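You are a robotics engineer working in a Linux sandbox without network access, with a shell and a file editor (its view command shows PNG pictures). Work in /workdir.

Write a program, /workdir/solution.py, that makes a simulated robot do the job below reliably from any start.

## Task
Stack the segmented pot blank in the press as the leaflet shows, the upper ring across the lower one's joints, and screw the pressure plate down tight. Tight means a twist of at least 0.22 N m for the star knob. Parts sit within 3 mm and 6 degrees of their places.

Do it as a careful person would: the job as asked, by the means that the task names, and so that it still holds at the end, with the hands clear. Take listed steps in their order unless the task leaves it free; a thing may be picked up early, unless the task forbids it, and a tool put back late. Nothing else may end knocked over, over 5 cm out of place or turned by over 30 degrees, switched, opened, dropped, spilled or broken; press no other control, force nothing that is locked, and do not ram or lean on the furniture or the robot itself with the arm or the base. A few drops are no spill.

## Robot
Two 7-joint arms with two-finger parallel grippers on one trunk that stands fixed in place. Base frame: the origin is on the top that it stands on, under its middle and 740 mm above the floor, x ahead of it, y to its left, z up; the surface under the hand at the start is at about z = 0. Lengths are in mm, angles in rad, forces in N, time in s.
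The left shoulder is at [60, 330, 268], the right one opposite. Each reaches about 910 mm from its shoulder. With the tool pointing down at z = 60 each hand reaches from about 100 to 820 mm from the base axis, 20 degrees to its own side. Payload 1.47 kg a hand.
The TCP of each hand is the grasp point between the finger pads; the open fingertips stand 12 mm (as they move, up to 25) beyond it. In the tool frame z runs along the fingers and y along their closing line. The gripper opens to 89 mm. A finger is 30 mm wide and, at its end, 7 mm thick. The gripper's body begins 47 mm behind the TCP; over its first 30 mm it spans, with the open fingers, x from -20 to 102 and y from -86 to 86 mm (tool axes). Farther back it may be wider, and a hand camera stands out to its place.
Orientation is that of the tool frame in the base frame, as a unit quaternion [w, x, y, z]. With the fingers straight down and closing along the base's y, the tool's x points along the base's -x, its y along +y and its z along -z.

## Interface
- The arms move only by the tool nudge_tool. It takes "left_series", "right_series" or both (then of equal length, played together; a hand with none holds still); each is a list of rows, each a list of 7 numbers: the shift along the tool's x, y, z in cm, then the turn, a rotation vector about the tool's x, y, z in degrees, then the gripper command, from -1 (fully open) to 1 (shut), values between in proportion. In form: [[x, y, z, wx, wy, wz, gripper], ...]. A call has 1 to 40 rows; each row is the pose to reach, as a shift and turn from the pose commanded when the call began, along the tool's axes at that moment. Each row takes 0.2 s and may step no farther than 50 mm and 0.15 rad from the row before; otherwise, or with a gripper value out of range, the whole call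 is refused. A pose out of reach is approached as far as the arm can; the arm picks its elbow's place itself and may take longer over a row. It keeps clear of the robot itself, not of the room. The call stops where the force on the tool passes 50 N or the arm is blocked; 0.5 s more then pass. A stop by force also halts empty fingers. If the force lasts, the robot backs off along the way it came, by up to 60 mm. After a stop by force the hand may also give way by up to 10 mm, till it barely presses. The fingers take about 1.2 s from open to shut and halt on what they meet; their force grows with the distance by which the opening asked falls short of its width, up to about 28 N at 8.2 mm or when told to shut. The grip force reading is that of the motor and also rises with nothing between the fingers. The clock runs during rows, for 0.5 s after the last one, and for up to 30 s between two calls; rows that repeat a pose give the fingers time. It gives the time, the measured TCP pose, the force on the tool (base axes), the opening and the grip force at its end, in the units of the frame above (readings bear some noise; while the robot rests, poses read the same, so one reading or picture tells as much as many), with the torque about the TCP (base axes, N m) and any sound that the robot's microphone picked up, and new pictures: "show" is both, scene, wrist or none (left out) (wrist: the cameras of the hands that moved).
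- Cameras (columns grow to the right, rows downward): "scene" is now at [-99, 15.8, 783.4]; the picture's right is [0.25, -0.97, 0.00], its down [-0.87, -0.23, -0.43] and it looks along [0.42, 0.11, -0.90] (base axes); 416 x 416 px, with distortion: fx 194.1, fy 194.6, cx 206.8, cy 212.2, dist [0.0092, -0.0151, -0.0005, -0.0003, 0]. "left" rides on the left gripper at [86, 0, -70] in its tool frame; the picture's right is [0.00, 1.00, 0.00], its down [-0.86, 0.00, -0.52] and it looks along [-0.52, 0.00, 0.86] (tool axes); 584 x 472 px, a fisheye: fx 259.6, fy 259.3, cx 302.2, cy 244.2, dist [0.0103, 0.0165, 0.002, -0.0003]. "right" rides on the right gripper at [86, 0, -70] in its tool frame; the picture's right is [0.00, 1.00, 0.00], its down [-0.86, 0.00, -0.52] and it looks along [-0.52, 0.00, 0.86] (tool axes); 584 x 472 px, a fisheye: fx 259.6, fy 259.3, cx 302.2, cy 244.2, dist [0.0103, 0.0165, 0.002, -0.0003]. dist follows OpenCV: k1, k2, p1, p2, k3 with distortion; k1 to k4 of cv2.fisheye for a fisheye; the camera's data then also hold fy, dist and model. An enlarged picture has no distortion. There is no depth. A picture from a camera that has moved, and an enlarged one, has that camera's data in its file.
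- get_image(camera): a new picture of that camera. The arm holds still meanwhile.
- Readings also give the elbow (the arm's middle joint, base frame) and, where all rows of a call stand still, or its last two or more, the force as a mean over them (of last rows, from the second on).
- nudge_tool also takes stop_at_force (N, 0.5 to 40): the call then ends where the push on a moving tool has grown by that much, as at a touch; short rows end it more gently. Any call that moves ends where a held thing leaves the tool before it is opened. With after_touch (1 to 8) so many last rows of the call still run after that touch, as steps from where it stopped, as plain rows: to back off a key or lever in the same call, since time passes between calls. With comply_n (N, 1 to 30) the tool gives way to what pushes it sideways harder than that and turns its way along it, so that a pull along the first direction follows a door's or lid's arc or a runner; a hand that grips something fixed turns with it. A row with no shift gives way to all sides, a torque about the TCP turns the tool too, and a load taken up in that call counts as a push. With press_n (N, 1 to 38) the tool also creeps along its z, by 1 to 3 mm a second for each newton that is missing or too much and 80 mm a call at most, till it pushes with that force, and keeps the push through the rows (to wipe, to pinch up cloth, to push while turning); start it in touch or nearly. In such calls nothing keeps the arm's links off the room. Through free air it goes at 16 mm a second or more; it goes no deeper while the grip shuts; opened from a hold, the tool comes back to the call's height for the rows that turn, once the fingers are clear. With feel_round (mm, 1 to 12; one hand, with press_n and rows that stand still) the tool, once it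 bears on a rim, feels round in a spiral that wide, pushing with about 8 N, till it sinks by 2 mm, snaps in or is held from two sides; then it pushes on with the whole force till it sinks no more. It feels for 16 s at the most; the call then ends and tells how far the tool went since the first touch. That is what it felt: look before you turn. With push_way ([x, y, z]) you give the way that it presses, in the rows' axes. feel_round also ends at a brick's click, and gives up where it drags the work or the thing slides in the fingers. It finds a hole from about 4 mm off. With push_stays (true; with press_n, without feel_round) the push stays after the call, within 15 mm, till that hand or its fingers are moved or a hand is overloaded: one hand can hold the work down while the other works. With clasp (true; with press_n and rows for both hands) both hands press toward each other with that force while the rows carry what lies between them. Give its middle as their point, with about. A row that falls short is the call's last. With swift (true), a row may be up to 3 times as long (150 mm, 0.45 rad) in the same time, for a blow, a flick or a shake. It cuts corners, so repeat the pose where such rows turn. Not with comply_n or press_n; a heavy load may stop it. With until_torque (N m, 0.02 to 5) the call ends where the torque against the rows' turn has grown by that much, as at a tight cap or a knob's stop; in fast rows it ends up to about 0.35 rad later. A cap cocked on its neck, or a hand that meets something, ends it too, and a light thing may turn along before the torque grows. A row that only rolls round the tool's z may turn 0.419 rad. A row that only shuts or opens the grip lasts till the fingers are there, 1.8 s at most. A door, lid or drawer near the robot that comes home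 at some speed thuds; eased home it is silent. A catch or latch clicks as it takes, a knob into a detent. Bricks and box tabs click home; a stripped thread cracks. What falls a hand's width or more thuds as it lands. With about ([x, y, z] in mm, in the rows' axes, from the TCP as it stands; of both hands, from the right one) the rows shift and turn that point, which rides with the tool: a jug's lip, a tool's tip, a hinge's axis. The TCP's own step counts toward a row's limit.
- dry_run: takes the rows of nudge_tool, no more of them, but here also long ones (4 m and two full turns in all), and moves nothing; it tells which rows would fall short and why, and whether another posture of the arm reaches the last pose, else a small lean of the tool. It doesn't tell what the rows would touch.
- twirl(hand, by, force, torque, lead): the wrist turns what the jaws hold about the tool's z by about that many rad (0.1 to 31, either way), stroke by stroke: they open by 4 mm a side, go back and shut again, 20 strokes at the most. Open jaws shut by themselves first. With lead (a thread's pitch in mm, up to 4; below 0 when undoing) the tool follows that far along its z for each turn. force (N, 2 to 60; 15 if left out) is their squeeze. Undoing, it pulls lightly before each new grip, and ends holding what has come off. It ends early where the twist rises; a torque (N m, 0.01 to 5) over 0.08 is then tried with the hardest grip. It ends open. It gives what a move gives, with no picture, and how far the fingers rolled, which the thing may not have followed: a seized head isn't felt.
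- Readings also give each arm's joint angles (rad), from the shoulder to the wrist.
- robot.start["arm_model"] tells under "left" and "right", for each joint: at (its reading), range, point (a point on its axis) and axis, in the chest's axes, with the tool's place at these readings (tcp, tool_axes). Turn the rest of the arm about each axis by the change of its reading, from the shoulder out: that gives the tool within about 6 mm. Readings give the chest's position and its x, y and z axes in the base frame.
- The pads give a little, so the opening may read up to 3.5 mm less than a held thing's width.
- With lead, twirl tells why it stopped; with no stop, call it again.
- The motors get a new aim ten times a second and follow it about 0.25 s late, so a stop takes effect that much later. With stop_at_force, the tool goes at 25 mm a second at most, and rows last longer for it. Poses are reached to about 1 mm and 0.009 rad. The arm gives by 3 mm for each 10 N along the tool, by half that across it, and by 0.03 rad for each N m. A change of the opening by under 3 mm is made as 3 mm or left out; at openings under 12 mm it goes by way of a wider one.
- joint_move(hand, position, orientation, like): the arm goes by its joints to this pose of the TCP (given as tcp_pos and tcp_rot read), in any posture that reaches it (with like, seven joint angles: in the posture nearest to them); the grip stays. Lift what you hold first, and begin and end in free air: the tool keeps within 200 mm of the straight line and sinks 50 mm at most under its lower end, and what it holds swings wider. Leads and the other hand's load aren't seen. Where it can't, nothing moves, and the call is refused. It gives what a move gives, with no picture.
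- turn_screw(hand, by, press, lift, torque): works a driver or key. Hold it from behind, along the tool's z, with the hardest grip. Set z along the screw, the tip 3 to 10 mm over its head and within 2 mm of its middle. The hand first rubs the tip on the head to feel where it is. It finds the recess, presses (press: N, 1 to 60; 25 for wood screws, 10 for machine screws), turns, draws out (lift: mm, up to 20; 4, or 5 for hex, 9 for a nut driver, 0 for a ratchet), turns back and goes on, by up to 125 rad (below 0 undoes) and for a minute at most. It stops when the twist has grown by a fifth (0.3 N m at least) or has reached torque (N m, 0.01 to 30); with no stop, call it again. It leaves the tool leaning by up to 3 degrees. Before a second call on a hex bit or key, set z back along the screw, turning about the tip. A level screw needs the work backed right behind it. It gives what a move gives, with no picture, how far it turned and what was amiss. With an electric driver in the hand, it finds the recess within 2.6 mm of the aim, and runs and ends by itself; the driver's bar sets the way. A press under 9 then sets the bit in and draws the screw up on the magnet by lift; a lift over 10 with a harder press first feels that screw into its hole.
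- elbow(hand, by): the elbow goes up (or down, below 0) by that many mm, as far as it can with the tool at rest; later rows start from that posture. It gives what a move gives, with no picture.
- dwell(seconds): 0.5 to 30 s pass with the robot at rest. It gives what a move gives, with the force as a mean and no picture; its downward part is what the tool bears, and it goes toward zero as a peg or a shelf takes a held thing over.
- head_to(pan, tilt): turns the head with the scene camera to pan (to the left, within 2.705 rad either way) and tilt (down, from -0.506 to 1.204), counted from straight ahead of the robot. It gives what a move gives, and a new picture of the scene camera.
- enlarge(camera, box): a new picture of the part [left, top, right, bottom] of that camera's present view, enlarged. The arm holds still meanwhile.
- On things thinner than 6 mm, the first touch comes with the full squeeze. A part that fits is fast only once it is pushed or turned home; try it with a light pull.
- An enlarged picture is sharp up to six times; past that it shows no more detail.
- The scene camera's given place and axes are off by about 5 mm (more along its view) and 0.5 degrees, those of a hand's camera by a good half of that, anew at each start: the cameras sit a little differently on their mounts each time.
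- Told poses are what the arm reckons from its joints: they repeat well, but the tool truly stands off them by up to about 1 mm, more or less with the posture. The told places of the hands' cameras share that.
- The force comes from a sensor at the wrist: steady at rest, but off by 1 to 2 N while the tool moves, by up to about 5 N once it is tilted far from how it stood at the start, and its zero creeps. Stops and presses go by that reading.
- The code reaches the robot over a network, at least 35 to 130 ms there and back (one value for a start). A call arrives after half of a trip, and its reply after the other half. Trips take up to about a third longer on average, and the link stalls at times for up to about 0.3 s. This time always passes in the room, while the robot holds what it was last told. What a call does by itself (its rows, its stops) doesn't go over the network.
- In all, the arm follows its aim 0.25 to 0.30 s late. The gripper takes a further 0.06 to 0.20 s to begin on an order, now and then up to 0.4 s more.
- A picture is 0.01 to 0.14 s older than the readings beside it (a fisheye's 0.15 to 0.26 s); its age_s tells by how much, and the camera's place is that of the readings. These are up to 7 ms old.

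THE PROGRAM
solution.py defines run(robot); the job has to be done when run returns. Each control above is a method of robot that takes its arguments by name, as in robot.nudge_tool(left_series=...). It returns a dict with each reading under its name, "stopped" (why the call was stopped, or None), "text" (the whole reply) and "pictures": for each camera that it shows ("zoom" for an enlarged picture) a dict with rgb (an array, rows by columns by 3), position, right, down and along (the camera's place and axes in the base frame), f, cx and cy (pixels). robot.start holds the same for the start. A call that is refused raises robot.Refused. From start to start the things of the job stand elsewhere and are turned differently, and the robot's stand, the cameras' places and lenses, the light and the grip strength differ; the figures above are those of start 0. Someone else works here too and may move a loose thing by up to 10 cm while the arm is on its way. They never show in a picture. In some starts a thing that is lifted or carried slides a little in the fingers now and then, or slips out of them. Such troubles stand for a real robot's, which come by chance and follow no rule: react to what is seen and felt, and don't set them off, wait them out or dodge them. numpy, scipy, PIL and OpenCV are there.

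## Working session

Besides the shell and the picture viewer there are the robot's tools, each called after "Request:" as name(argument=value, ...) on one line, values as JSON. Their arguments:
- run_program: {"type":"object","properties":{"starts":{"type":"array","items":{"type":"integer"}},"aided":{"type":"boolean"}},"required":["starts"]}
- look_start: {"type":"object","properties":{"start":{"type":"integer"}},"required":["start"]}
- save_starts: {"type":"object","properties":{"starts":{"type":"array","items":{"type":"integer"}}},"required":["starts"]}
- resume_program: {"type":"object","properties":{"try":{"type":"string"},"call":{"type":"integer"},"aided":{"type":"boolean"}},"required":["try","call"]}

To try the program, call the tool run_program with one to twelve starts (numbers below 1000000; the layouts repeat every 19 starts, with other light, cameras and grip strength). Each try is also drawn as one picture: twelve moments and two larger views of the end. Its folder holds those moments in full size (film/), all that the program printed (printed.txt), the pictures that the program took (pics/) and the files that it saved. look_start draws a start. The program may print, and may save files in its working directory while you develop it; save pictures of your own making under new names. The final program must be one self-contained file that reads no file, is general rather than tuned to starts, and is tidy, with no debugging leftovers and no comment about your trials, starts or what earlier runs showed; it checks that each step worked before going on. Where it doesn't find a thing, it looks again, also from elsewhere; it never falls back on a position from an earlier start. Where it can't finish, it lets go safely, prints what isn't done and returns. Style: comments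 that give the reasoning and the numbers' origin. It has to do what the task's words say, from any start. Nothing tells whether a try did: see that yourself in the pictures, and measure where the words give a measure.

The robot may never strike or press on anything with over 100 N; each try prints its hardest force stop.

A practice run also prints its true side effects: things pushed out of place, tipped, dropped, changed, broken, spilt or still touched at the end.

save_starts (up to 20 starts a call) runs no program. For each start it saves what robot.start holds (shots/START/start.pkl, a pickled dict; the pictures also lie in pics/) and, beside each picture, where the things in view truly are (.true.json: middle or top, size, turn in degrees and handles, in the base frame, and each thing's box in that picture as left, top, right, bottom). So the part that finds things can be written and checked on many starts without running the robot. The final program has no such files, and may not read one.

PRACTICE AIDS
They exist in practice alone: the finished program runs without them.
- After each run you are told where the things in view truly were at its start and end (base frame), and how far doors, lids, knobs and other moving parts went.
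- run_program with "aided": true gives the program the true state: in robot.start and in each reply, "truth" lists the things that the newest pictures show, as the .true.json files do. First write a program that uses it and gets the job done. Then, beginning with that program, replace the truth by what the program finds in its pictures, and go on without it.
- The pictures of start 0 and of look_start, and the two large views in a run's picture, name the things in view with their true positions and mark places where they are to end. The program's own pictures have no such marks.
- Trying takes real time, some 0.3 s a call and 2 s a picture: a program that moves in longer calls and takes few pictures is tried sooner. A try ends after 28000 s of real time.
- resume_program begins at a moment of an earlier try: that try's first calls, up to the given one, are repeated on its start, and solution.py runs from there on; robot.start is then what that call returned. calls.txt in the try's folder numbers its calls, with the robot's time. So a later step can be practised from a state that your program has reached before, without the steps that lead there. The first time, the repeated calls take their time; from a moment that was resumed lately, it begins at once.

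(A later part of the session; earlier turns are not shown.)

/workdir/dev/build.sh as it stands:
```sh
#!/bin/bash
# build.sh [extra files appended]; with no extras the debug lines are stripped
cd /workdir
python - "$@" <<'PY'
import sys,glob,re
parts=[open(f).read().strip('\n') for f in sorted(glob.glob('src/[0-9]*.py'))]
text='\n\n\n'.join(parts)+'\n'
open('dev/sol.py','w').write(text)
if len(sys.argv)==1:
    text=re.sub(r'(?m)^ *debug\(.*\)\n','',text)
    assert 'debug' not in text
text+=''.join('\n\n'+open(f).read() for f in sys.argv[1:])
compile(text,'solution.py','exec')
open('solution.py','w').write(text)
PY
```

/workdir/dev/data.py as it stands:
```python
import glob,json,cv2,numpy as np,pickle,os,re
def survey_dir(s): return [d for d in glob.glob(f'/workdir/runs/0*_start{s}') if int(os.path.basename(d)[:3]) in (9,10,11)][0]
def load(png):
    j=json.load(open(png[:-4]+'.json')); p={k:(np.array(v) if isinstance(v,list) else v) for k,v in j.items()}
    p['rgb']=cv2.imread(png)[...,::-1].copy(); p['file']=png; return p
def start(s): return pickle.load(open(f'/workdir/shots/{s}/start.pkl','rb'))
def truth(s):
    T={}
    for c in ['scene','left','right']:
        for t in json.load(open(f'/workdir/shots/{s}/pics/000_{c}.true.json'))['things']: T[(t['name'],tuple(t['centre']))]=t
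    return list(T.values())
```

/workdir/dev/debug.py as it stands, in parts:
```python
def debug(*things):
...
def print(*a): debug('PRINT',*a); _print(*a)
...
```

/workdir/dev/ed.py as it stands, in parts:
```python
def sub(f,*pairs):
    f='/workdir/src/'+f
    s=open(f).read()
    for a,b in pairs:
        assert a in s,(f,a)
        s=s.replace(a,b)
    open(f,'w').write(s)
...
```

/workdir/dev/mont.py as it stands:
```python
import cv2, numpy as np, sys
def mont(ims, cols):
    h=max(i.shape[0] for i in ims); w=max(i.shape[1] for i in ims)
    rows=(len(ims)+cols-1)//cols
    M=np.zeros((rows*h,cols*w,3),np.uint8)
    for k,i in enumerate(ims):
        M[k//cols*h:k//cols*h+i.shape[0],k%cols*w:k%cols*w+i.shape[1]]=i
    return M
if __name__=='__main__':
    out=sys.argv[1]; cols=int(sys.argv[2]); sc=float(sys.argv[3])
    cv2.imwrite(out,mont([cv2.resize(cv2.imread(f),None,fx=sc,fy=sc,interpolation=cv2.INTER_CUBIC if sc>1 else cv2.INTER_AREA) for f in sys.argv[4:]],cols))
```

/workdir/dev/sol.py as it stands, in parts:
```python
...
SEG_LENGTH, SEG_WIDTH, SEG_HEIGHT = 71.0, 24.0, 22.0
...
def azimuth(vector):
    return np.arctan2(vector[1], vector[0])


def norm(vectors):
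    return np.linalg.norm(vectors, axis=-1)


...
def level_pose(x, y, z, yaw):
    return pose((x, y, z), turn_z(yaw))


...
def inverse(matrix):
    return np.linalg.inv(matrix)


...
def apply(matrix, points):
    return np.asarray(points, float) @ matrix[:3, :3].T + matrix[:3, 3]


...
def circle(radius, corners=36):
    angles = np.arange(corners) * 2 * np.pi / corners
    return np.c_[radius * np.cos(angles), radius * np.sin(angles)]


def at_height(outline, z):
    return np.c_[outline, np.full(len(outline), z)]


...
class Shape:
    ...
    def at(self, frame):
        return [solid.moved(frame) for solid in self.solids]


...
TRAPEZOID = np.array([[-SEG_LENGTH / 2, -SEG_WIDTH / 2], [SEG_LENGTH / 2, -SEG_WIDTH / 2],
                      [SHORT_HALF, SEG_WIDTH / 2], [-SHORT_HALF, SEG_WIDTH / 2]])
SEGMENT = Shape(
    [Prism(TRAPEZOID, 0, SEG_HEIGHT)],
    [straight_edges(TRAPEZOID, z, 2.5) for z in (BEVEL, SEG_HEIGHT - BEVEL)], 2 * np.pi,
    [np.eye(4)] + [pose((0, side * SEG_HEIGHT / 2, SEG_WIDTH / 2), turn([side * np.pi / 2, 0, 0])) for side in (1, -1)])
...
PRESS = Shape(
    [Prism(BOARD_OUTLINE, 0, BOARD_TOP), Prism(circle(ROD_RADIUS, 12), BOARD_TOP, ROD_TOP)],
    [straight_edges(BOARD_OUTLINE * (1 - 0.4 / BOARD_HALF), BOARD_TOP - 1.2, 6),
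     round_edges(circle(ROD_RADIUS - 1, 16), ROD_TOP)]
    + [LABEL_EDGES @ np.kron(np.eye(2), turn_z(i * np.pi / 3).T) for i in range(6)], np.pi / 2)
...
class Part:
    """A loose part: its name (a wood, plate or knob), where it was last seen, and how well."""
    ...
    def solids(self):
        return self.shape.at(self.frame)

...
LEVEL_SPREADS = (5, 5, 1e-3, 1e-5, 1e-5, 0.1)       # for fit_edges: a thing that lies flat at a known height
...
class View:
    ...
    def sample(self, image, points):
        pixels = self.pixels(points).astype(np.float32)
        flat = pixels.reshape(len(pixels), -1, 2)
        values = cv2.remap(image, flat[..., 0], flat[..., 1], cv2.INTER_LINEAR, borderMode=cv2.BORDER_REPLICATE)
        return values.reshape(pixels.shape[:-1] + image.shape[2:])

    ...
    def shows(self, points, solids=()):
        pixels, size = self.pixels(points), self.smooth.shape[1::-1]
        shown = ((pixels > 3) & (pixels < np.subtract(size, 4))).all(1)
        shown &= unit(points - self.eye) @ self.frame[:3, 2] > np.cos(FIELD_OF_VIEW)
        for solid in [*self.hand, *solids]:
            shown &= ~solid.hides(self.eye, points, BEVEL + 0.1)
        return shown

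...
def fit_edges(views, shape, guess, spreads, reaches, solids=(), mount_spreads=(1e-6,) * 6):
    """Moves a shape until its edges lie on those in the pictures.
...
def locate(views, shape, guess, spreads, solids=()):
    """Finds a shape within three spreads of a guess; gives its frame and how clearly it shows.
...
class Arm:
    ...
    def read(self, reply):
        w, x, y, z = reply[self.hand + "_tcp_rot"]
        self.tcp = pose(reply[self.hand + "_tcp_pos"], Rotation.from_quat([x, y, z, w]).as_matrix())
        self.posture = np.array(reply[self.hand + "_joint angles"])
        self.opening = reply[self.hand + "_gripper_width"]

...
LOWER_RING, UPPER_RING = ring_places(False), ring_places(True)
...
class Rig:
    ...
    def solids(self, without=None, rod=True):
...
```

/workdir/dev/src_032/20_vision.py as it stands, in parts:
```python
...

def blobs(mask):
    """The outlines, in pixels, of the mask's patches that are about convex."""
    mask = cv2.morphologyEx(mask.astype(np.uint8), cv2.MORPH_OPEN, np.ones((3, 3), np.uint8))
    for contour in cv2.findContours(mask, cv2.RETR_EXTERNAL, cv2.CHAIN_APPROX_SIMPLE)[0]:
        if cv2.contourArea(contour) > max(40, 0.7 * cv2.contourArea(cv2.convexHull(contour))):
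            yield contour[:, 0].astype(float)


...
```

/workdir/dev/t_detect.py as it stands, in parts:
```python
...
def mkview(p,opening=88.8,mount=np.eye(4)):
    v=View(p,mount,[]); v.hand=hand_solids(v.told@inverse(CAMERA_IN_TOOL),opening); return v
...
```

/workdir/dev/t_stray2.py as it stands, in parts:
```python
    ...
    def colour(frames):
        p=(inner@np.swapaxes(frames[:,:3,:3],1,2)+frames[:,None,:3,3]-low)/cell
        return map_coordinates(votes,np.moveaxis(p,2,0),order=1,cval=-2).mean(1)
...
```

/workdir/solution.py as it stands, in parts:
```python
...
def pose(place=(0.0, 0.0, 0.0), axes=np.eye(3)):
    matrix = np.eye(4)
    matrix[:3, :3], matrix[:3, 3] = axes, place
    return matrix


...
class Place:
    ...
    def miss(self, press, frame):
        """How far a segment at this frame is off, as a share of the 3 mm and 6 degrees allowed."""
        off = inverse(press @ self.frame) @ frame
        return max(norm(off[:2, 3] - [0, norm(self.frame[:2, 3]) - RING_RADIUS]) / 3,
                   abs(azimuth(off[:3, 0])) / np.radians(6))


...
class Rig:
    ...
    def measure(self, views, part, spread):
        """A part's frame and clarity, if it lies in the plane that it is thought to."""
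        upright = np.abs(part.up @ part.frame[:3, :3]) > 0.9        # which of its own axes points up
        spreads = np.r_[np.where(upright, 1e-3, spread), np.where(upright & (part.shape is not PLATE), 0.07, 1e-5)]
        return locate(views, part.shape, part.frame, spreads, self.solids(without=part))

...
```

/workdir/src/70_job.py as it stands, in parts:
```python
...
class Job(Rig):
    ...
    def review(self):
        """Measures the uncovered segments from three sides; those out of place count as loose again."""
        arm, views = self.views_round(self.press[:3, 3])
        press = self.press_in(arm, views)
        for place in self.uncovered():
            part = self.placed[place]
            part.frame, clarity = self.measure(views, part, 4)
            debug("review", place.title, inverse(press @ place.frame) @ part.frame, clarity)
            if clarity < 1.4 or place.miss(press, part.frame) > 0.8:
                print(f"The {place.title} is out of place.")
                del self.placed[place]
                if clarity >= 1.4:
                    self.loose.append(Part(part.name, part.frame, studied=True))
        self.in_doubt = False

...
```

View /workdir/dev/m.png

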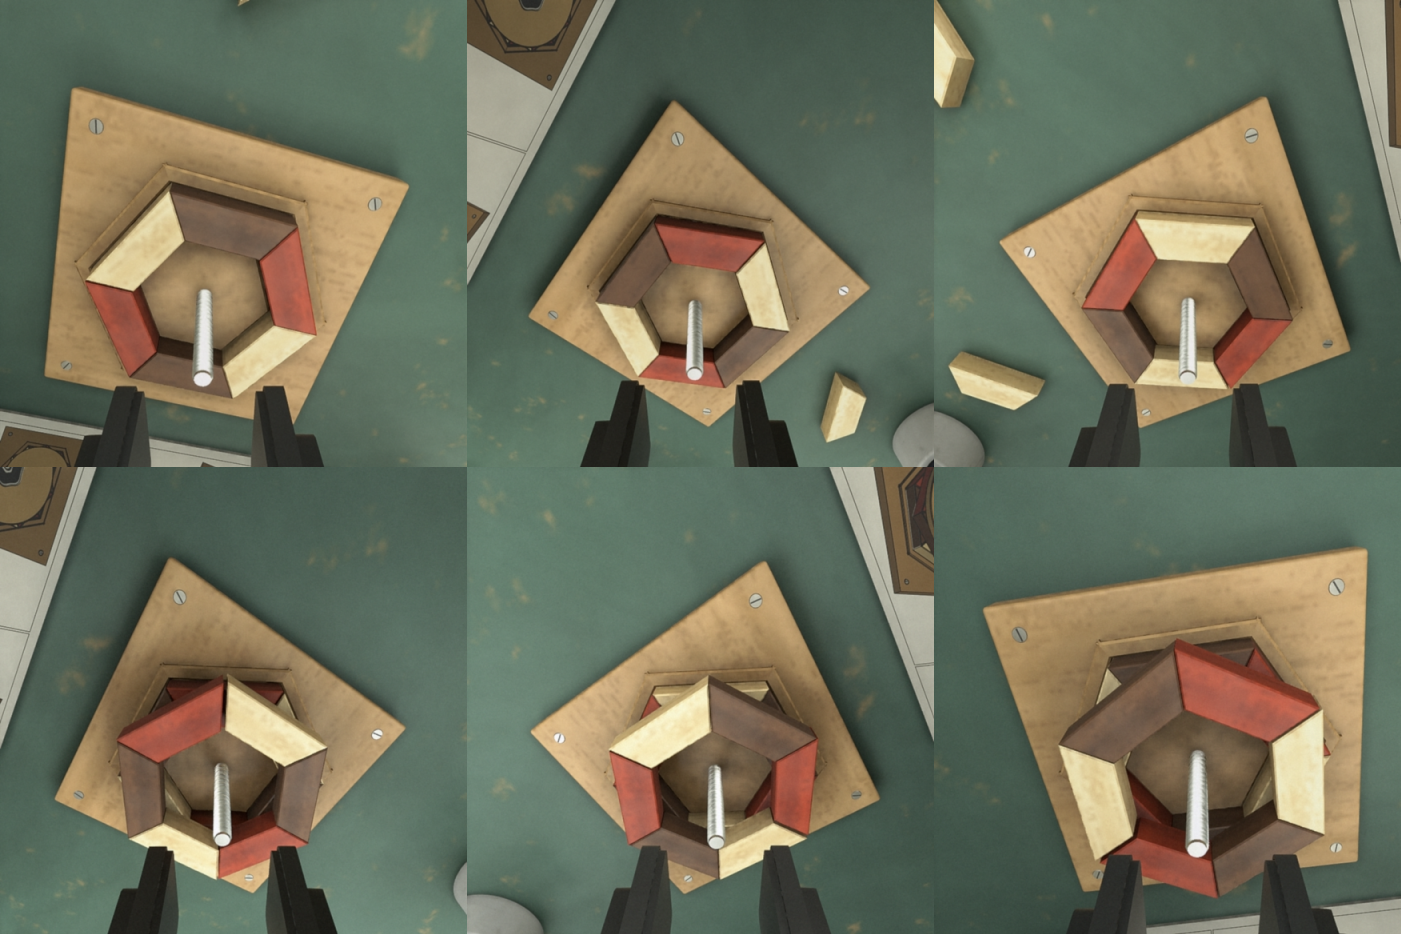

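```bash
cd /workdir; cat dev/replay.py; python dev/stats.py 027 030 2>&1 | cut -c1-230; ls runs | sed 's/_start.*//' | uniq -c | tail -16 | tr '\n' ' '; ls runs/*/debug.txt | sed 's/_start.*//' | uniq -c | tail -14 | tr '\n' ' '
```

```text
"""Matches debug lines of a run with its pictures."""
import sys,re; sys.path.insert(0,'/workdir/dev')
from t_detect import *
def frame_of(s):
    v=[float(x) for x in s.replace('|',' ').split()]; return pose(v[:3],turn(np.radians(v[3:])))
def pictures(run):
    calls=[l.split() for l in open(run+'/calls.txt')]
    times=[float(c[1]) for c in calls if c[3] in('get_image','enlarge')]
    files=sorted((f for f in glob.glob(run+'/pics/*.png') if not os.path.basename(f).startswith('000_')),key=lambda f:int(os.path.basename(f).split('_')[0]))
    assert len(times)==len(files),(len(times),len(files))
    return list(zip(times,files))
def mounts(run):
    return {m[1]:(frame_of(m[2]),frame_of(m[3])) for m in re.finditer(r'calibrated (\w+) \d \((.*?)\) [\d.]+ \((.*?)\)',open(run+'/debug.txt').read())}
def events(run,key):
    P=pictures(run); last=None
    for l in open(run+'/debug.txt'):
        if ' pick ' in l: last=l
        if key in l:
            t=int(l.split()[0]); tt,f=min(P,key=lambda p:abs(p[0]-t-0.5))
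            yield l.strip(),f,last
def draw(view,shape,frame,col=(0,255,0),solids=(),scale=3,img=None):
    if img is None: img=cv2.resize(view.lens['rgb'][...,::-1],None,fx=scale,fy=scale,interpolation=cv2.INTER_CUBIC)
    pts=apply(frame,shape.edges[:,:3]); pts=pts[view.shows(pts,[*shape.at(frame),*solids])]
    for p in (view.pixels(pts)+0.5)*scale-0.5: cv2.circle(img,tuple(np.round(p).astype(int).tolist()),1,col,-1)
    return img
def crop(img,view,pt,r,scale=3):
    c=(view.pixels(pt)*scale).astype(int); img=cv2.copyMakeBorder(img,r,r,r,r,cv2.BORDER_CONSTANT); return img[c[1]:c[1]+2*r,c[0]:c[0]+2*r]
/workdir/dev/stats.py:32: RuntimeWarning: Mean of empty slice.
  v=np.array([q[3] for q in Q if q[4][1]==side and 'lower' in q[2]]); print('lower',side,len(v),v.mean(0),v.std(0))
numpy/_core/_methods.py:144: RuntimeWarning: invalid value encountered in scalar divide
  ret = ret.dtype.type(ret / rcount)
numpy/_core/_methods.py:222: RuntimeWarning: Degrees of freedom <= 0 for slice
  ret = _var(a, axis=axis, dtype=dtype, out=out, ddof=ddof,
numpy/_core/_methods.py:180: RuntimeWarning: invalid value encountered in divide
  arrmean = um.true_divide(arrmean, div, out=arrmean,
numpy/_core/_methods.py:214: RuntimeWarning: invalid value encountered in scalar divide
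  ret = ret.dtype.type(ret / rcount)
lower 60 tan/rad/deg mean [-0.04  0.07 -0.01] std [0.69 0.28 0.26] max [1.3 0.7 0.9] norm pct [0.66 1.24 1.36 1.39]
upper 83 tan/rad/deg mean [ 0.04  0.81 -0.07] std [0.81 0.42 0.24] max [1.9 1.9 0.6] norm pct [1.12 1.69 2.03 2.2 ]
2.2 027_start16 second walnut upper ring [ 1.7  1.4 -0.1] right 3.14 0.28 slid [0.1, 0.0, -0.1] 1.79 press [-0.6, -0.0] in [0.2, 0.3] look [-0.3, -1.3] [-0.5, 0.2]
2.2 030_start43 first walnut upper ring [ 1.1  1.9 -0.1] left 0 0.00 slid [-0.1, -0.2, 0.8] 2.17 press [-0.1, 0.3] in [0.4, 0.2] look [-0.5, -0.8] [-0.1, 0.3]
2.1 027_start4 first walnut upper ring [ 1.7  1.3 -0.1] right 0 0.00 slid [-0.1, -0.1, -0.6] 2.03 press [0.0, 0.2] in [0.2, -0.2] look [0.2, -0.5] [-0.1, 0.0]
1.9 027_start2 second maple upper ring [-1.9  0.2 -0. ] left 0 0.00 slid [-0.1, 0.2, 1.1] 2.06 press [-0.3, 0.3] in [0.7, 0.5] look [-1.4, 0.4] [0.4, -0.1]
1.8 027_start6 first walnut upper ring [-0.1  1.8  0.1] left 0 0.00 slid [-0.1, -0.2, -1.2] 1.91 press [-0.1, 0.6] in [0.1, 0.3] look [0.1, -0.9] [-0.3, 0.5]
1.7 027_start16 first walnut upper ring [0.9 1.5 0. ] left 3.14 0.00 slid [0.2, -0.2, -2.1] 1.89 press [0.5, 0.4] in [0.0, -0.4] look [-0.5, -1.2] [0.2, 0.4]
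1.7 027_start11 first walnut upper ring [0.2 1.7 0.3] right 3.14 0.00 slid [0.1, -0.2, -1.1] 1.59 press [0.2, 0.1] in [0.2, 0.3] look [-0.6, -1.5] [0.4, 0.0]
1.7 027_start18 second walnut upper ring [ 1.3  1.1 -0.3] right 0 0.00 slid [0.1, -0.1, -1.9] 2.42 press [-0.5, -1.1] in [-0.2, -0.1] look [1.7, -0.8] [0.1, -0.9]
1.7 027_start14 first walnut upper ring [1.2 1.2 0.2] right 0 0.00 slid [-0.1, -0.1, 0.4] 2.38 press [-0.0, 0.3] in [-0.3, 0.3] look [-0.1, -0.5] [0.0, -0.0]
1.7 027_start16 first walnut upper ring [1.6 0.5 0. ] left 0 0.00 slid [-0.1, -0.0, -1.6] 1.92 press [-0.1, 0.7] in [-0.1, -0.4] look [2.6, -0.2] [-0.1, 0.4]
1.6 030_start42 second maple upper ring [-0.3  1.6  0.1] left 3.14 0.00 slid [0.1, -0.2, 0.7] 1.73 press [-0.2, -0.4] in [0.2, 0.2] look [-0.2, -1.4] [-0.8, -0.5]
1.6 030_start42 first padauk upper ring [-0.3  1.6 -0.2] right 3.14 0.00 slid [0.1, -0.2, 0.2] 1.94 press [-0.3, 0.6] in [-0.8, -0.1] look [-1.5, -1.5] [-0.4, 0.7]
1.6 027_start14 second maple upper ring [-1.4  0.8 -0.1] left 0 0.00 slid [-0.1, 0.3, 1.4] 1.79 press [0.5, 0.2] in [0.1, -0.2] look [-0.4, -0.2] [0.5, 0.2]
1.6 027_start16 first padauk upper ring [-1.5  0.5  0.2] left 3.14 0.00 slid [0.1, -0.1, -0.9] 1.74 press [-0.2, 0.7] in [-0.2, 0.1] look [-1.8, -0.5] [-0.3, 0.3]
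upper 3.14 0.00 35 [-0.15  0.85 -0.04] [0.72 0.41 0.2 ]
upper 3.14 0.28 6 [ 0.27  0.97 -0.  ] [0.73 0.25 0.26]
lower 0.00 0 nan nan
lower 3.14 29 [0.15 0.13 0.01] [0.68 0.25 0.28]
      1 017      12 018      12 019      10 020       6 021       6 022       8 023      12 024       4 025       6 026       8 027       6 028      12 029       2 030       2 031      12 032       1 runs/017      12 runs/018      12 runs/019      10 runs/020       6 runs/021       6 runs/022       8 runs/023      12 runs/024       4 runs/025       6 runs/026       8 runs/027       6 runs/028       2 runs/030       2 runs/031 
```

```bash
cd /workdir/dev; sed -n 1,30p t_detect.py; cat ../runs/032_start52/pics/683_zoom.json | cut -c1-900
```

```text
import sys,time; sys.path.insert(0,'/workdir/dev')
from data import *
from sol import *
import sol; sol.debug=lambda *a:None
np.set_printoptions(precision=2,suppress=True,linewidth=170)
def mkview(p,opening=88.8,mount=np.eye(4)):
    v=View(p,mount,[]); v.hand=hand_solids(v.told@inverse(CAMERA_IN_TOOL),opening); return v
def short(n): return {'pressure plate':'plate','star knob':'knob'}.get(n,n.split()[0])
if __name__=='__main__':
  PR={}
  for s in range(19):
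    T=truth(s); t0=time.time()
    V=[mkview(load(f)) for f in sorted(glob.glob(survey_dir(s)+'/pics/0*_[lr]*.png'))]
    press=find_press(V); t1=time.time()
    if press is None: print(s,'NO PRESS'); continue
    PR[s]=press
    leaf=find_leaflet(V,press); L=[t for t in T if t['name']=='leaflet'][0]; t2=time.time()
    print(s,'press',press[:2,3],round(np.degrees(azimuth(press[:3,0])),1),'leaf',None if leaf is None else (leaf[:2,3]-np.array(L['centre'][:2])+[96.5,0],round(np.degrees(azimuth(leaf[:3,0]))-L['yaw']-90)),end=' ')
    seen={}; false=[]
    P=level_pose(*(np.round((press[:2,3]-[0,40])/50)*50+[0,40]),0,0); PR[s]=P
    for h in 'lr':
        W=[v for v in V if v.lens['file'].split('_')[-1][0]==h]
        for v in W: v.mount=np.eye(4)
        fit_edges(W,PRESS,P,(1e-3,)*6,(8,5,3),mount_spreads=(3,3,3,.005,.005,.005))
    for k,v in enumerate(V):
        for p in find_parts(v,PRESS.at(press)+[LEAFLET.moved(leaf)]):
            i=int(np.argmin([norm(p.middle[:2]-t['centre'][:2]) for t in T])); t=T[i]
            e=norm(p.middle[:2]-t['centre'][:2]); da=np.degrees(wrap(azimuth(p.frame[:3,0])-np.radians(t['yaw']),p.shape.period))
            if e>15 or short(t['name'])!=p.name: false.append((k,p.name,p.middle[:2].round().tolist(),round(p.doubt,1))); continue
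            seen.setdefault(i,[]).append((p.doubt,e,da,p.flat))
{"position": [367.5, -63.5, 274.5], "right": [-0.8451, -0.5345, 0.0], "down": [-0.4581, 0.7242, 0.5155], "along": [-0.2755, 0.4357, -0.8569], "f": 467.4, "cx": 277.3, "cy": 413.5, "age_s": 0.195}
```

```bash
cd /workdir/dev; cat > t_rev.py <<'E'
from t_detect import *
T={48:((350,-10),[(306,-36),(395,15),(350,-61),(351,41),(394,-36),(307,15)]),
49:((350,-110),[(307,-136),(394,-85),(351,-161),(350,-59),(394,-135),(306,-84)]),
50:((350,-10),[(307,-35),(393,16),(350,-61),(351,42),(394,-34),(306,15)]),
51:((300,40),[(344,66),(257,15),(300,90),(300,-10),(344,15),(256,65)]),
52:((300,40),[(344,67),(257,15),(300,91),(300,-10),(345,17),(256,65)]),
53:((350,90),[(306,65),(394,117),(351,40),(350,141),(394,66),(306,116)]),
54:((350,190),[(394,216),(307,165),(350,241),(350,139),(395,164),(307,216)]),
55:((350,90),[(393,115),(306,64),(350,140),(350,38),(306,115),(394,65)]),
56:((350,190),[(395,216),(306,165),(350,140),(350,241),(395,167),(306,216)]),
57:((350,190),[(394,216),(306,165),(350,139),(349,241),(394,165),(307,215)]),
58:((350,40),[(394,65),(306,15),(350,91),(350,-10),(306,65),(393,14)]),
59:((350,-310),[(395,-286),(306,-336),(351,-260),(349,-361),(394,-335),(306,-286)])}
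D=[];E=[]
for s,(c,tr) in T.items():
    Z=sorted(glob.glob(f'/workdir/runs/032_start{s}/pics/*_zoom.png'),key=lambda f:int(os.path.basename(f).split('_')[0]))
    P0=level_pose(*c,0,0); cal=[]
    for k in (0,3):
        V=[mkview(load(f)) for f in Z[k:k+3]]
        p,sh=fit_edges(V,PRESS,P0,LEVEL_SPREADS,(18,14,10,8,6,4,3,2,1.5),mount_spreads=(3,3,3,.006,.006,.006)); cal.append((p,V[0].mount))
    best=None
    for p,m in cal:
        V=[mkview(load(f),45,m) for f in Z[-3:]]
        parts={pl:Part(pl.name,p@pl.frame) for pl in LOWER_RING+UPPER_RING}
        pr,sh=fit_edges(V,PRESS,p,(1,1,1e-3,1e-5,1e-5,.003),(2.5,1.5),[x for q in parts.values() for x in q.solids()])
        if best is None or sh>best[0]: best=(sh,pr,V,parts)
    sh,pr,V,parts=best; row=[]
    for pl in UPPER_RING:
        f,cl=locate(V,SEGMENT,parts[pl].frame,np.array([4,4,1e-3,1e-5,1e-5,.07]),PRESS.at(pr)+[x for k,q in parts.items() if k is not pl for x in q.solids()])
        m=(inverse(pr)@f)[:2,3]; t=np.array(min(tr,key=lambda t:norm(np.subtract(t,c)-m)))-c
        ideal=50*pl.outward[:2]; R=np.array([pl.outward[:2],[-pl.outward[1],pl.outward[0]]])
        D.append(R@(t-m)); E.append((norm(m-ideal),norm(t-ideal))); row.append('%.1f/%.1f'%E[-1])
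    print(s,round(sh,2),*row)
D=np.array(D); print('truth-measured rad,tan',D.mean(0),D.std(0),np.abs(D).max(0),'rounding alone 0.29'); print(np.percentile(E,[50,90,97,100],axis=0))
E
python t_rev.py
```

```text
48 0.8 1.1/1.7 1.6/1.2 1.4/1.4 1.4/1.0 1.7/0.3 1.4/1.2
49 0.75 1.1/0.7 0.8/1.0 0.3/1.0 1.6/1.4 1.1/1.2 0.5/0.7
50 0.75 1.0/1.0 0.9/0.3 1.3/2.2 1.1/1.0 1.6/0.7 0.3/1.2
51 0.84 0.7/1.2 0.8/0.3 0.1/0.0 0.4/0.0 0.6/0.7 0.8/0.7
52 0.8 2.1/2.1 0.4/0.3 1.2/1.0 0.0/0.0 0.9/0.7 1.4/2.6
53 0.82 2.2/2.1 1.5/0.7 0.5/1.0 1.1/1.0 1.3/1.2 0.5/1.2
54 0.74 1.7/1.2 0.3/0.3 0.8/1.0 0.6/1.0 1.0/1.0 1.1/2.0
55 0.89 0.8/0.3 1.5/1.2 0.2/0.0 1.3/2.0 0.9/0.7 0.8/0.7
56 0.86 2.3/2.0 1.3/0.7 0.4/1.0 0.3/0.0 0.6/1.2 1.3/2.6
57 0.77 2.3/1.2 0.9/0.7 1.1/1.4 0.9/1.0 0.2/0.3 1.7/0.7
58 0.87 1.1/0.7 0.9/0.7 1.1/1.0 0.2/0.0 1.1/0.7 0.9/1.0
59 0.81 0.9/2.0 0.9/1.2 0.6/1.0 0.9/1.4 0.5/1.2 1.5/0.7
truth-measured rad,tan [0.15 0.05] [0.35 0.85] [0.89 1.89] rounding alone 0.29
[[0.93 1.  ]
 [1.63 1.97]
 [2.19 2.22]
 [2.31 2.62]]
```

```bash
cd /workdir/dev; python - <<'E'
import re
t=open('t_rev.py').read()
t=t.replace("row.append('%.1f/%.1f'%E[-1])","row.append('%5.1f/%4.1f'%((R@(m-ideal))[1],(R@(t-ideal))[1])); A.append(np.r_[R@(m-ideal),R@(t-ideal)])").replace("D=[];E=[]","D=[];E=[];A=[]")
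t=t.replace("print(s,round(sh,2),*row)","print(s,round(sh,2),'yaw %.2f'%np.degrees(azimuth(pr[:3,0])),*row)")
t+="A=np.array(A); print(A.mean(0),A.std(0),np.corrcoef(A.T))\n"
open('t_rev.py','w').write(t)
E
python t_rev.py
```

```text
48 0.8 yaw 0.22   0.0/-0.8   1.5/ 0.5  -1.2/-1.0   0.0/ 0.0  -1.7/-0.2  -1.2/-0.5
49 0.75 yaw 0.11   0.8/-0.3   0.7/ 1.0  -0.2/ 0.0   0.8/ 1.0  -1.0/-0.5  -0.5/ 0.3
50 0.75 yaw 0.48   0.9/ 1.0   0.9/ 0.2  -0.3/-1.0   0.1/ 0.0  -1.4/ 0.3  -0.2/ 1.2
51 0.84 yaw 0.09   0.6/ 0.5   0.7/ 0.2  -0.0/ 0.0  -0.3/ 0.0  -0.6/ 0.3  -0.7/ 0.3
52 0.8 yaw -0.17   1.9/ 1.4   0.3/ 0.2   0.4/ 0.0   0.0/ 0.0  -0.8/ 0.3   1.4/ 2.6
53 0.82 yaw 0.12   1.5/ 1.4   1.5/-0.3  -0.3/ 0.0   1.1/ 1.0  -1.2/-0.5   0.4/ 1.2
54 0.74 yaw -0.15   1.3/ 0.5   0.3/ 0.2   0.1/ 0.0  -0.4/ 0.0  -1.0/-1.0   0.1/-0.0
55 0.89 yaw -0.21   0.8/ 0.2   1.3/ 0.5  -0.1/ 0.0   0.1/ 0.0  -0.9/ 0.3  -0.8/ 0.3
56 0.86 yaw -0.05   1.3/ 0.0   0.9/-0.3   0.0/ 0.0   0.1/ 0.0  -0.5/-0.5   1.2/ 2.6
57 0.77 yaw 0.02   2.2/ 0.5   0.7/-0.3   0.8/ 1.0  -0.2/ 0.0  -0.2/-0.2  -1.5/ 0.3
58 0.87 yaw -0.01   0.9/-0.3   0.6/-0.3  -0.1/ 0.0  -0.1/ 0.0   0.5/ 0.3  -0.9/-1.0
59 0.81 yaw -0.05  -0.2/-1.7   0.4/ 0.5  -0.5/-1.0  -0.7/-1.0  -0.5/ 1.2  -1.4/ 0.3
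truth-measured rad,tan [0.15 0.05] [0.35 0.85] [0.89 1.89] rounding alone 0.29
[[0.93 1.  ]
 [1.63 1.97]
 [2.19 2.22]
 [2.31 2.62]]
[0.53 0.1  0.68 0.15] [0.48 0.87 0.58 0.74] [[ 1.    0.26  0.8  -0.03]
 [ 0.26  1.    0.13  0.45]
 [ 0.8   0.13  1.   -0.1 ]
 [-0.03  0.45 -0.1   1.  ]]
```

```bash
cd /workdir/dev; python - <<'E'
t=open('t_rev.py').read()
t=t.replace("    sh,pr,V,parts=best; row=[]","    sh,pr,V,parts=best; row=[]; S[s]=(pr,Z[-3:],V[0].mount,c,tr)").replace("D=[];","S={};D=[];")
t+="pickle.dump(S,open('rev032.pkl','wb'))\n"
open('t_rev.py','w').write(t)
E
python t_rev.py >/dev/null; cat > t_rev2.py <<'E'
from t_detect import *
from mont import mont
S=pickle.load(open('rev032.pkl','rb')); ims=[]
for s in (52,56,59):
    pr,Z,m,c,tr=S[s]
    x,y=np.meshgrid(np.arange(-75,75,.3),np.arange(75,-75,-.3))
    pts=apply(pr,np.dstack([x,y,np.full(x.shape,61.5)]))
    for f in Z:
        v=mkview(load(f),45,m); im=v.sample(v.lens['rgb'].astype(np.float32),pts); im=np.clip(255*(im/255)**.75,0,255).astype(np.uint8)[...,::-1].copy()
        for pl in UPPER_RING:
            for p in apply(pl.frame,at_height(TRAPEZOID,0)): cv2.circle(im,(int((p[0]+75)/.3),int((75-p[1])/.3)),1,(0,255,0),-1)
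        ims.append(im)
cv2.imwrite('m.png',mont(ims,3))
E
python t_rev2.py
```

```text
(no output)
```

View /workdir/dev/m.png

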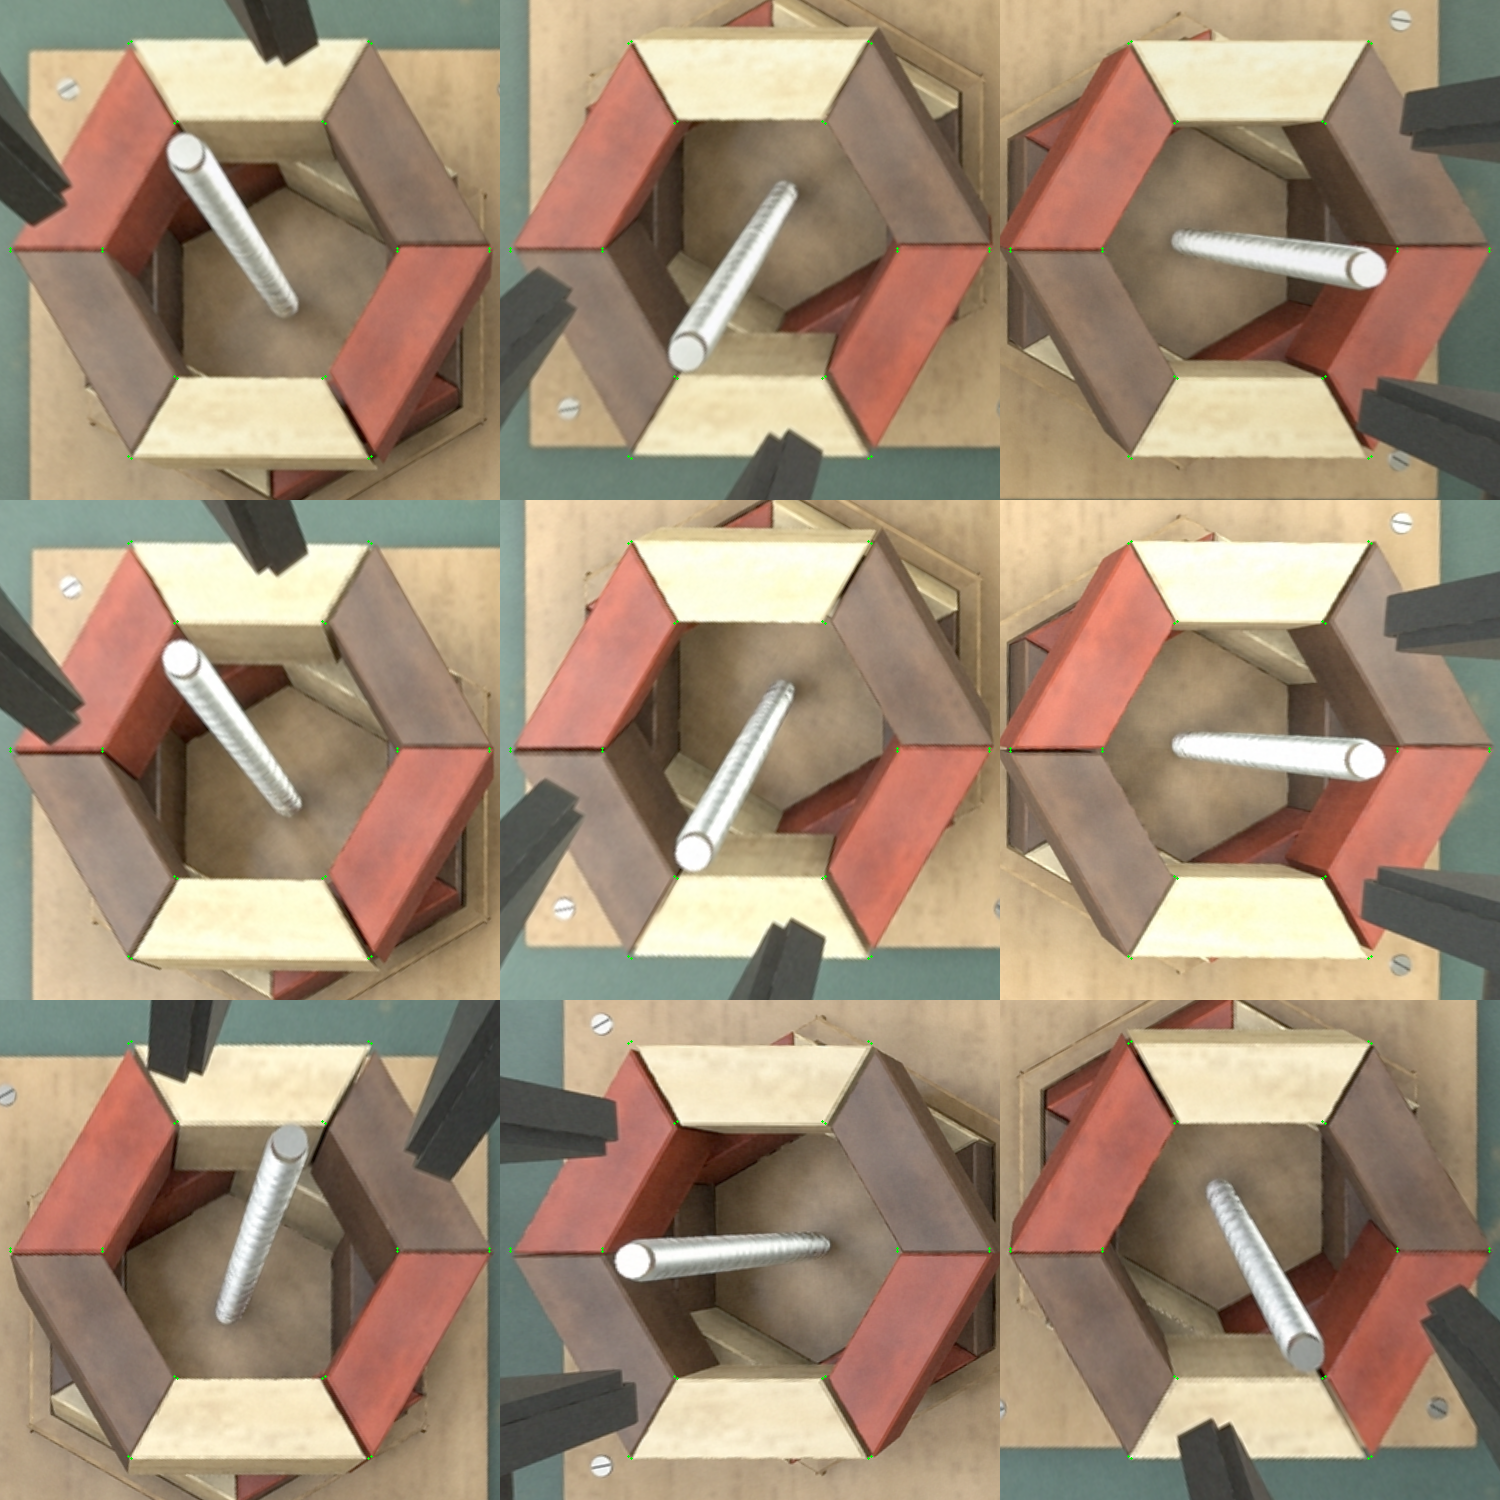

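```bash
cd /workdir/dev; cat > t_rev3.py <<'E'
from t_detect import *
S=pickle.load(open('rev032.pkl','rb'))
def slide(views,frame,solids,cap,reach=5):
    steps=np.arange(-reach,reach,.25); ends=[]
    for end in (-1,1):
        ys=np.linspace(-8,8,9); xs=np.interp(ys,TRAPEZOID[1:3,1],TRAPEZOID[1:3,0])
        pts=apply(frame,np.stack(np.broadcast_arrays(end*(xs[:,None]+steps),ys[:,None],SEG_HEIGHT-.3),-1)); L=[]
        for v in views:
            ok=v.shows(pts[:,0],solids)&v.shows(pts[:,-1],solids)&v.shows(pts[:,len(steps)//2],solids)
            if ok.sum()<3: continue
            prof=v.sample(v.roots,pts[ok]).mean(0)
            d=np.maximum.accumulate(norm(prof-prof[:4].mean(0)))
            L.append(np.interp(cap,d,steps))
        ends.append(np.mean(L) if L else 0)
    return (ends[1]-ends[0])/2, ends
R_={}
for s,(pr,Z,m,c,tr) in S.items():
    V=[mkview(load(f),45,m) for f in Z]; parts={pl:Part(pl.name,pr@pl.frame) for pl in LOWER_RING+UPPER_RING}
    for pl in UPPER_RING:
        sol_=PRESS.at(pr)+[x for k,q in parts.items() if k is not pl for x in q.solids()]
        f,cl=locate(V,SEGMENT,parts[pl].frame,np.array([4,4,1e-3,1e-5,1e-5,.07]),sol_)
        mm=(inverse(pr)@f)[:2,3]; t=np.array(min(tr,key=lambda t:norm(np.subtract(t,c)-mm)))-c; tan=np.array([-pl.outward[1],pl.outward[0]])
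        R_.setdefault('old',[]).append((t-mm)@tan); R_.setdefault('true',[]).append(t@tan)
        for cap in (.8,1.2,1.6,2.2): R_.setdefault(cap,[]).append((t-mm)@tan-slide(V,f,PRESS.at(pr),cap)[0])
for k,v in R_.items():
    v=np.reshape(v,(-1,3,2)); w=v-v.mean((1,2),keepdims=True)
    print(k,'mean by wood',v.mean((0,2)),'std by wood',v.std((0,2)),'all %.2f max %.2f'%(v.std(),np.abs(v).max()),'within run %.2f'%w.std(),'52/56',v[4,2,1].round(2),v[8,2,1].round(2))
E
python t_rev3.py
```

```text
old mean by wood [-0.72 -0.    0.98] std by wood [0.58 0.26 0.65] all 0.87 max 1.86 within run 0.85 52/56 1.23 1.39
true mean by wood [ 0.17 -0.04  0.33] std by wood [0.69 0.54 0.9 ] all 0.74 max 2.58 within run 0.68 52/56 2.58 2.58
0.8 mean by wood [0.01 0.14 0.27] std by wood [0.41 0.34 0.41] all 0.40 max 1.11 within run 0.39 52/56 0.83 0.97
1.2 mean by wood [-0.03  0.11  0.26] std by wood [0.38 0.34 0.49] all 0.42 max 1.74 within run 0.41 52/56 0.83 0.98
1.6 mean by wood [-0.08  0.12  0.3 ] std by wood [0.35 0.39 0.53] all 0.46 max 2.00 within run 0.43 52/56 0.83 0.98
2.2 mean by wood [-0.05  0.08  0.37] std by wood [0.47 0.39 0.51] all 0.49 max 1.94 within run 0.45 52/56 0.83 0.96
```

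```bash
cd /workdir; python - <<'E'
import sys; sys.path.insert(0,'dev')
from ed import *
sub('20_vision.py',('''def blobs(mask):
''','''def centred_lengthwise(views, frame, solids):
    """A segment's frame, moved along it to midway between the two ends of its own colour.

    At an open joint the strongest edge is the brighter wood's, which draws a dark segment's fit towards it.
    """
    steps, across, ends = np.arange(-5, 5, 0.25), np.linspace(-8, 8, 9)[:, None], []
    for end in (-1, 1):
        along = end * (np.interp(across, TRAPEZOID[1:3, 1], TRAPEZOID[1:3, 0]) + steps)
        points, found = apply(frame, np.dstack(np.broadcast_arrays(along, across, SEG_HEIGHT))), []
        for view in views:
            shown = view.shows(points.reshape(-1, 3), solids).reshape(along.shape).all(1)
            if shown.sum() > 2:
                colours = view.sample(view.roots, points[shown]).mean(0)
                change = np.maximum.accumulate(norm(colours - colours[:4].mean(0)))
                found.append(np.interp(0.9, change, steps))         # a third of the step from walnut to padauk
        ends.append(np.median(found) if found else np.inf)
    debug("    ends", ends)
    # The eased edges and the blur take about 1 mm off each end; another length shows that one was mistaken.
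    return frame @ pose(((ends[1] - ends[0]) / 2, 0, 0)) if -4 < sum(ends) < 0.5 else frame


def blobs(mask):
'''))
sub('70_job.py',('''            part.frame, clarity = self.measure(views, part, 4)
            debug("review"''','''            frame, clarity = self.measure(views, part, 4)
            part.frame = centred_lengthwise(views, frame, PRESS.at(press))
            debug("review"'''))
E
dev/build.sh dev/debug.py; cp dev/final_032.py solution.py; cd dev; cat > t_rev4.py <<'E'
from t_detect import *
PR=pickle.load(open('presses.pkl','rb')); ENDS=[]; sol.debug=lambda *a: ENDS.append(a[1]) if a[0]=='    ends' else None
out=[]
for d in sum([sorted(glob.glob(f'/workdir/runs/{r}_start*')) for r in sys.argv[2:]],[]):
    s=int(d.split('start')[-1])
    Z=sorted(glob.glob(d+'/pics/*_zoom.png'),key=lambda f:int(os.path.basename(f).split('_')[0]))
    if len(Z)!=12: continue
    P0=PR[s%19]; cal=[]
    for k in (0,3):
        V=[mkview(load(f)) for f in Z[k:k+3]]
        p,sh=fit_edges(V,PRESS,P0,LEVEL_SPREADS,(18,14,10,8,6,4,3,2,1.5),mount_spreads=(3,3,3,.006,.006,.006)); cal.append((p,V[0].mount))
    for k,ring,all_ in ((6,LOWER_RING,LOWER_RING),(9,UPPER_RING,LOWER_RING+UPPER_RING)):
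        best=None
        for p,m in cal:
            V=[mkview(load(f),30,m) for f in Z[k:k+3]]
            parts={pl:Part(pl.name,p@pl.frame) for pl in all_}
            pr,sh=fit_edges(V,PRESS,p,(1,1,1e-3,1e-5,1e-5,.003),(2.5,1.5),[x for q in parts.values() for x in q.solids()])
            if best is None or sh>best[0]: best=(sh,pr,V,parts)
        sh,pr,V,parts=best
        for pl in ring:
            f,cl=locate(V,SEGMENT,parts[pl].frame,np.array([4,4,1e-3,1e-5,1e-5,.07]),PRESS.at(pr)+[x for k_,q in parts.items() if k_ is not pl for x in q.solids()])
            g=centred_lengthwise(V,f,PRESS.at(pr))
            out.append((d[-11:],pl.title,sh,cl,sum(ENDS[-1]),(inverse(pr@pl.frame)@f)[0,3],(inverse(pr@pl.frame)@g)[0,3],3*pl.miss(pr,f),3*pl.miss(pr,g)))
pickle.dump(out,open(sys.argv[1],'wb'))
E
(python t_rev4.py /tmp/r1.pkl 032 027 023 030 & python t_rev4.py /tmp/r2.pkl 029 022 020 019; wait); python - <<'E'
import pickle,numpy as np
np.set_printoptions(precision=2,suppress=True,linewidth=170)
O=pickle.load(open('/tmp/r1.pkl','rb'))+pickle.load(open('/tmp/r2.pkl','rb'))
for ring in ('lower','upper'):
  for w in ('walnut','maple','padauk'):
    v=np.array([o[2:] for o in O if ring in o[1] and w in o[1]])
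    print(ring,w,len(v),'len',np.percentile(v[:,2],[0,2,50,98,100]),'tan old %.2f+-%.2f new %.2f+-%.2f'%(v[:,3].mean(),v[:,3].std(),v[:,4].mean(),v[:,4].std()),'miss',np.percentile(v[:,6],[50,90,98,100]))
for o in sorted(O,key=lambda o:-o[8])[:14]: print(o[0],o[1],np.array(o[2:]))
E
```

```text
lower walnut 54 len [-3.52 -3.22 -2.39  5.86  6.65] tan old 0.50+-0.65 new 0.14+-0.60 miss [0.45 0.91 3.81 4.7 ]
lower maple 54 len [-4.36 -3.57 -2.67  6.5   6.74] tan old -0.08+-0.62 new -0.13+-0.65 miss [0.55 0.99 4.23 4.37]
lower padauk 54 len [-3.07 -3.   -2.13  9.11  9.5 ] tan old -0.69+-0.67 new -0.14+-0.75 miss [0.63 1.37 2.86 9.13]
upper walnut 54 len [-2.96 -2.86 -2.44  8.37  8.91] tan old 0.84+-0.83 new 0.08+-0.90 miss [1.   3.76 5.58 6.09]
upper maple 54 len [-2.99 -2.96 -2.37  9.46  9.5 ] tan old -0.03+-1.06 new -0.03+-1.29 miss [1.04 4.25 5.41 5.54]
upper padauk 54 len [-3.18 -2.8  -2.34  8.59  9.5 ] tan old -0.48+-1.10 new 0.14+-1.06 miss [0.89 1.82 4.21 5.43]
/020_start7 second padauk segment of the lower ring [ 0.69  1.28  9.5  -3.31 -3.31  9.13  9.13]
/020_start5 second walnut segment of the upper ring [0.68 1.18 3.03 1.95 1.95 6.09 6.09]
/020_start0 first walnut segment of the upper ring [0.76 1.07 7.3  1.01 1.01 5.65 5.65]
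/020_start5 second maple segment of the upper ring [0.68 1.21 0.24 1.67 5.21 2.62 5.54]
/020_start1 first padauk segment of the upper ring [0.83 1.15 9.5  5.16 5.16 5.43 5.43]
/020_start7 second maple segment of the upper ring [0.69 1.3  9.5  0.04 0.04 5.43 5.43]
/020_start1 second maple segment of the upper ring [0.83 1.2  4.71 3.7  3.7  5.1  5.1 ]
/020_start0 second maple segment of the upper ring [0.76 1.22 3.92 0.66 0.66 4.9  4.9 ]
/020_start1 first maple segment of the upper ring [ 0.83  1.09  6.83 -4.85 -4.85  4.89  4.89]
/020_start7 second walnut segment of the lower ring [ 0.69  1.13  6.3  -0.36 -0.36  4.7   4.7 ]
/020_start5 first walnut segment of the upper ring [0.68 1.08 7.43 1.13 1.13 4.56 4.56]
/020_start0 second walnut segment of the upper ring [0.76 1.08 5.07 1.42 1.42 4.54 4.54]
/020_start7 second walnut segment of the upper ring [0.69 1.15 8.43 1.4  1.4  4.54 4.54]
/020_start7 first maple segment of the upper ring [0.69 1.1  7.76 2.12 2.12 4.53 4.53]
```

```bash
cd /workdir/dev; python - <<'E'
import pickle,numpy as np
np.set_printoptions(precision=2,suppress=True,linewidth=170)
O=[o for o in pickle.load(open('/tmp/r1.pkl','rb'))+pickle.load(open('/tmp/r2.pkl','rb')) if '020_' not in o[0]]
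for ring in ('lower','upper'):
  for w in ('walnut','maple','padauk'):
    v=np.array([o[2:] for o in O if ring in o[1] and w in o[1]])
    print(ring,w,len(v),'len',np.percentile(v[:,2],[0,2,50,98,100]),'tan old %.2f+-%.2f new %.2f+-%.2f'%(v[:,3].mean(),v[:,3].std(),v[:,4].mean(),v[:,4].std()),'miss',np.percentile(v[:,6],[50,90,98,100]))
for o in sorted(O,key=lambda o:-o[8])[:12]: print(o[0],o[1],np.array(o[2:]))
E
```

```text
lower walnut 46 len [-3.52 -3.26 -2.45 -1.22 -0.98] tan old 0.51+-0.53 new 0.15+-0.42 miss [0.44 0.86 0.99 1.16]
lower maple 46 len [-3.45 -3.24 -2.67 -2.15 -2.08] tan old -0.12+-0.49 new -0.19+-0.51 miss [0.53 0.87 1.   1.01]
lower padauk 46 len [-3.01 -2.92 -2.17 -1.42 -0.74] tan old -0.74+-0.39 new -0.14+-0.57 miss [0.59 1.11 1.43 1.5 ]
upper walnut 46 len [-2.96 -2.87 -2.48 -1.7  -1.61] tan old 0.81+-0.59 new -0.09+-0.56 miss [0.93 1.37 1.75 1.91]
upper maple 46 len [-2.99 -2.97 -2.4  -2.05 -2.01] tan old -0.11+-0.57 new -0.19+-0.63 miss [0.92 1.51 1.77 1.89]
upper padauk 46 len [-3.18 -2.84 -2.38 -1.58 -1.49] tan old -0.75+-0.63 new -0.04+-0.74 miss [0.8  1.42 1.83 1.84]
032_start56 first walnut segment of the upper ring [ 0.9   2.65 -2.77  1.31  0.12  2.31  1.91]
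019_start19 first maple segment of the upper ring [ 0.87  2.84 -2.16 -0.48 -0.42  1.9   1.89]
032_start56 second padauk segment of the upper ring [ 0.9   2.41 -2.41  1.18  1.78  1.28  1.84]
030_start43 second padauk segment of the upper ring [ 0.81  2.32 -1.71 -0.65  1.65  1.01  1.82]
019_start23 second padauk segment of the upper ring [ 0.82  2.44 -2.24 -0.56  1.76  0.68  1.8 ]
019_start23 first maple segment of the upper ring [ 0.82  3.2  -2.41 -1.51 -1.72  1.55  1.75]
019_start23 second walnut segment of the upper ring [ 0.82  2.27 -2.34  0.24 -1.48  0.94  1.74]
030_start43 first walnut segment of the upper ring [ 0.81  2.54 -2.31  1.19  0.02  2.1   1.73]
029_start37 second maple segment of the upper ring [ 0.83  2.9  -2.28 -1.36 -1.66  1.38  1.67]
019_start23 first walnut segment of the upper ring [ 0.82  2.52 -2.22 -0.08  0.23  1.61  1.62]
032_start49 second maple segment of the upper ring [ 0.78  3.02 -2.05  0.82  0.72  1.65  1.6 ]
019_start33 first maple segment of the upper ring [ 0.87  3.09 -2.99 -0.99 -1.45  1.13  1.55]
```

```bash
cd /workdir; python - <<'E'
import sys; sys.path.insert(0,'dev')
from ed import *
sub('20_vision.py',('if -4 < sum(ends) < 0.5 else frame','if -4.5 < sum(ends) < 0 else frame'))
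E
dev/build.sh; awk 'length>120{print FILENAME": "FNR}' solution.py; cp solution.py dev/final_033.py; rm -rf dev/src_033; cp -r src dev/src_033
```

```text
(no output)
```

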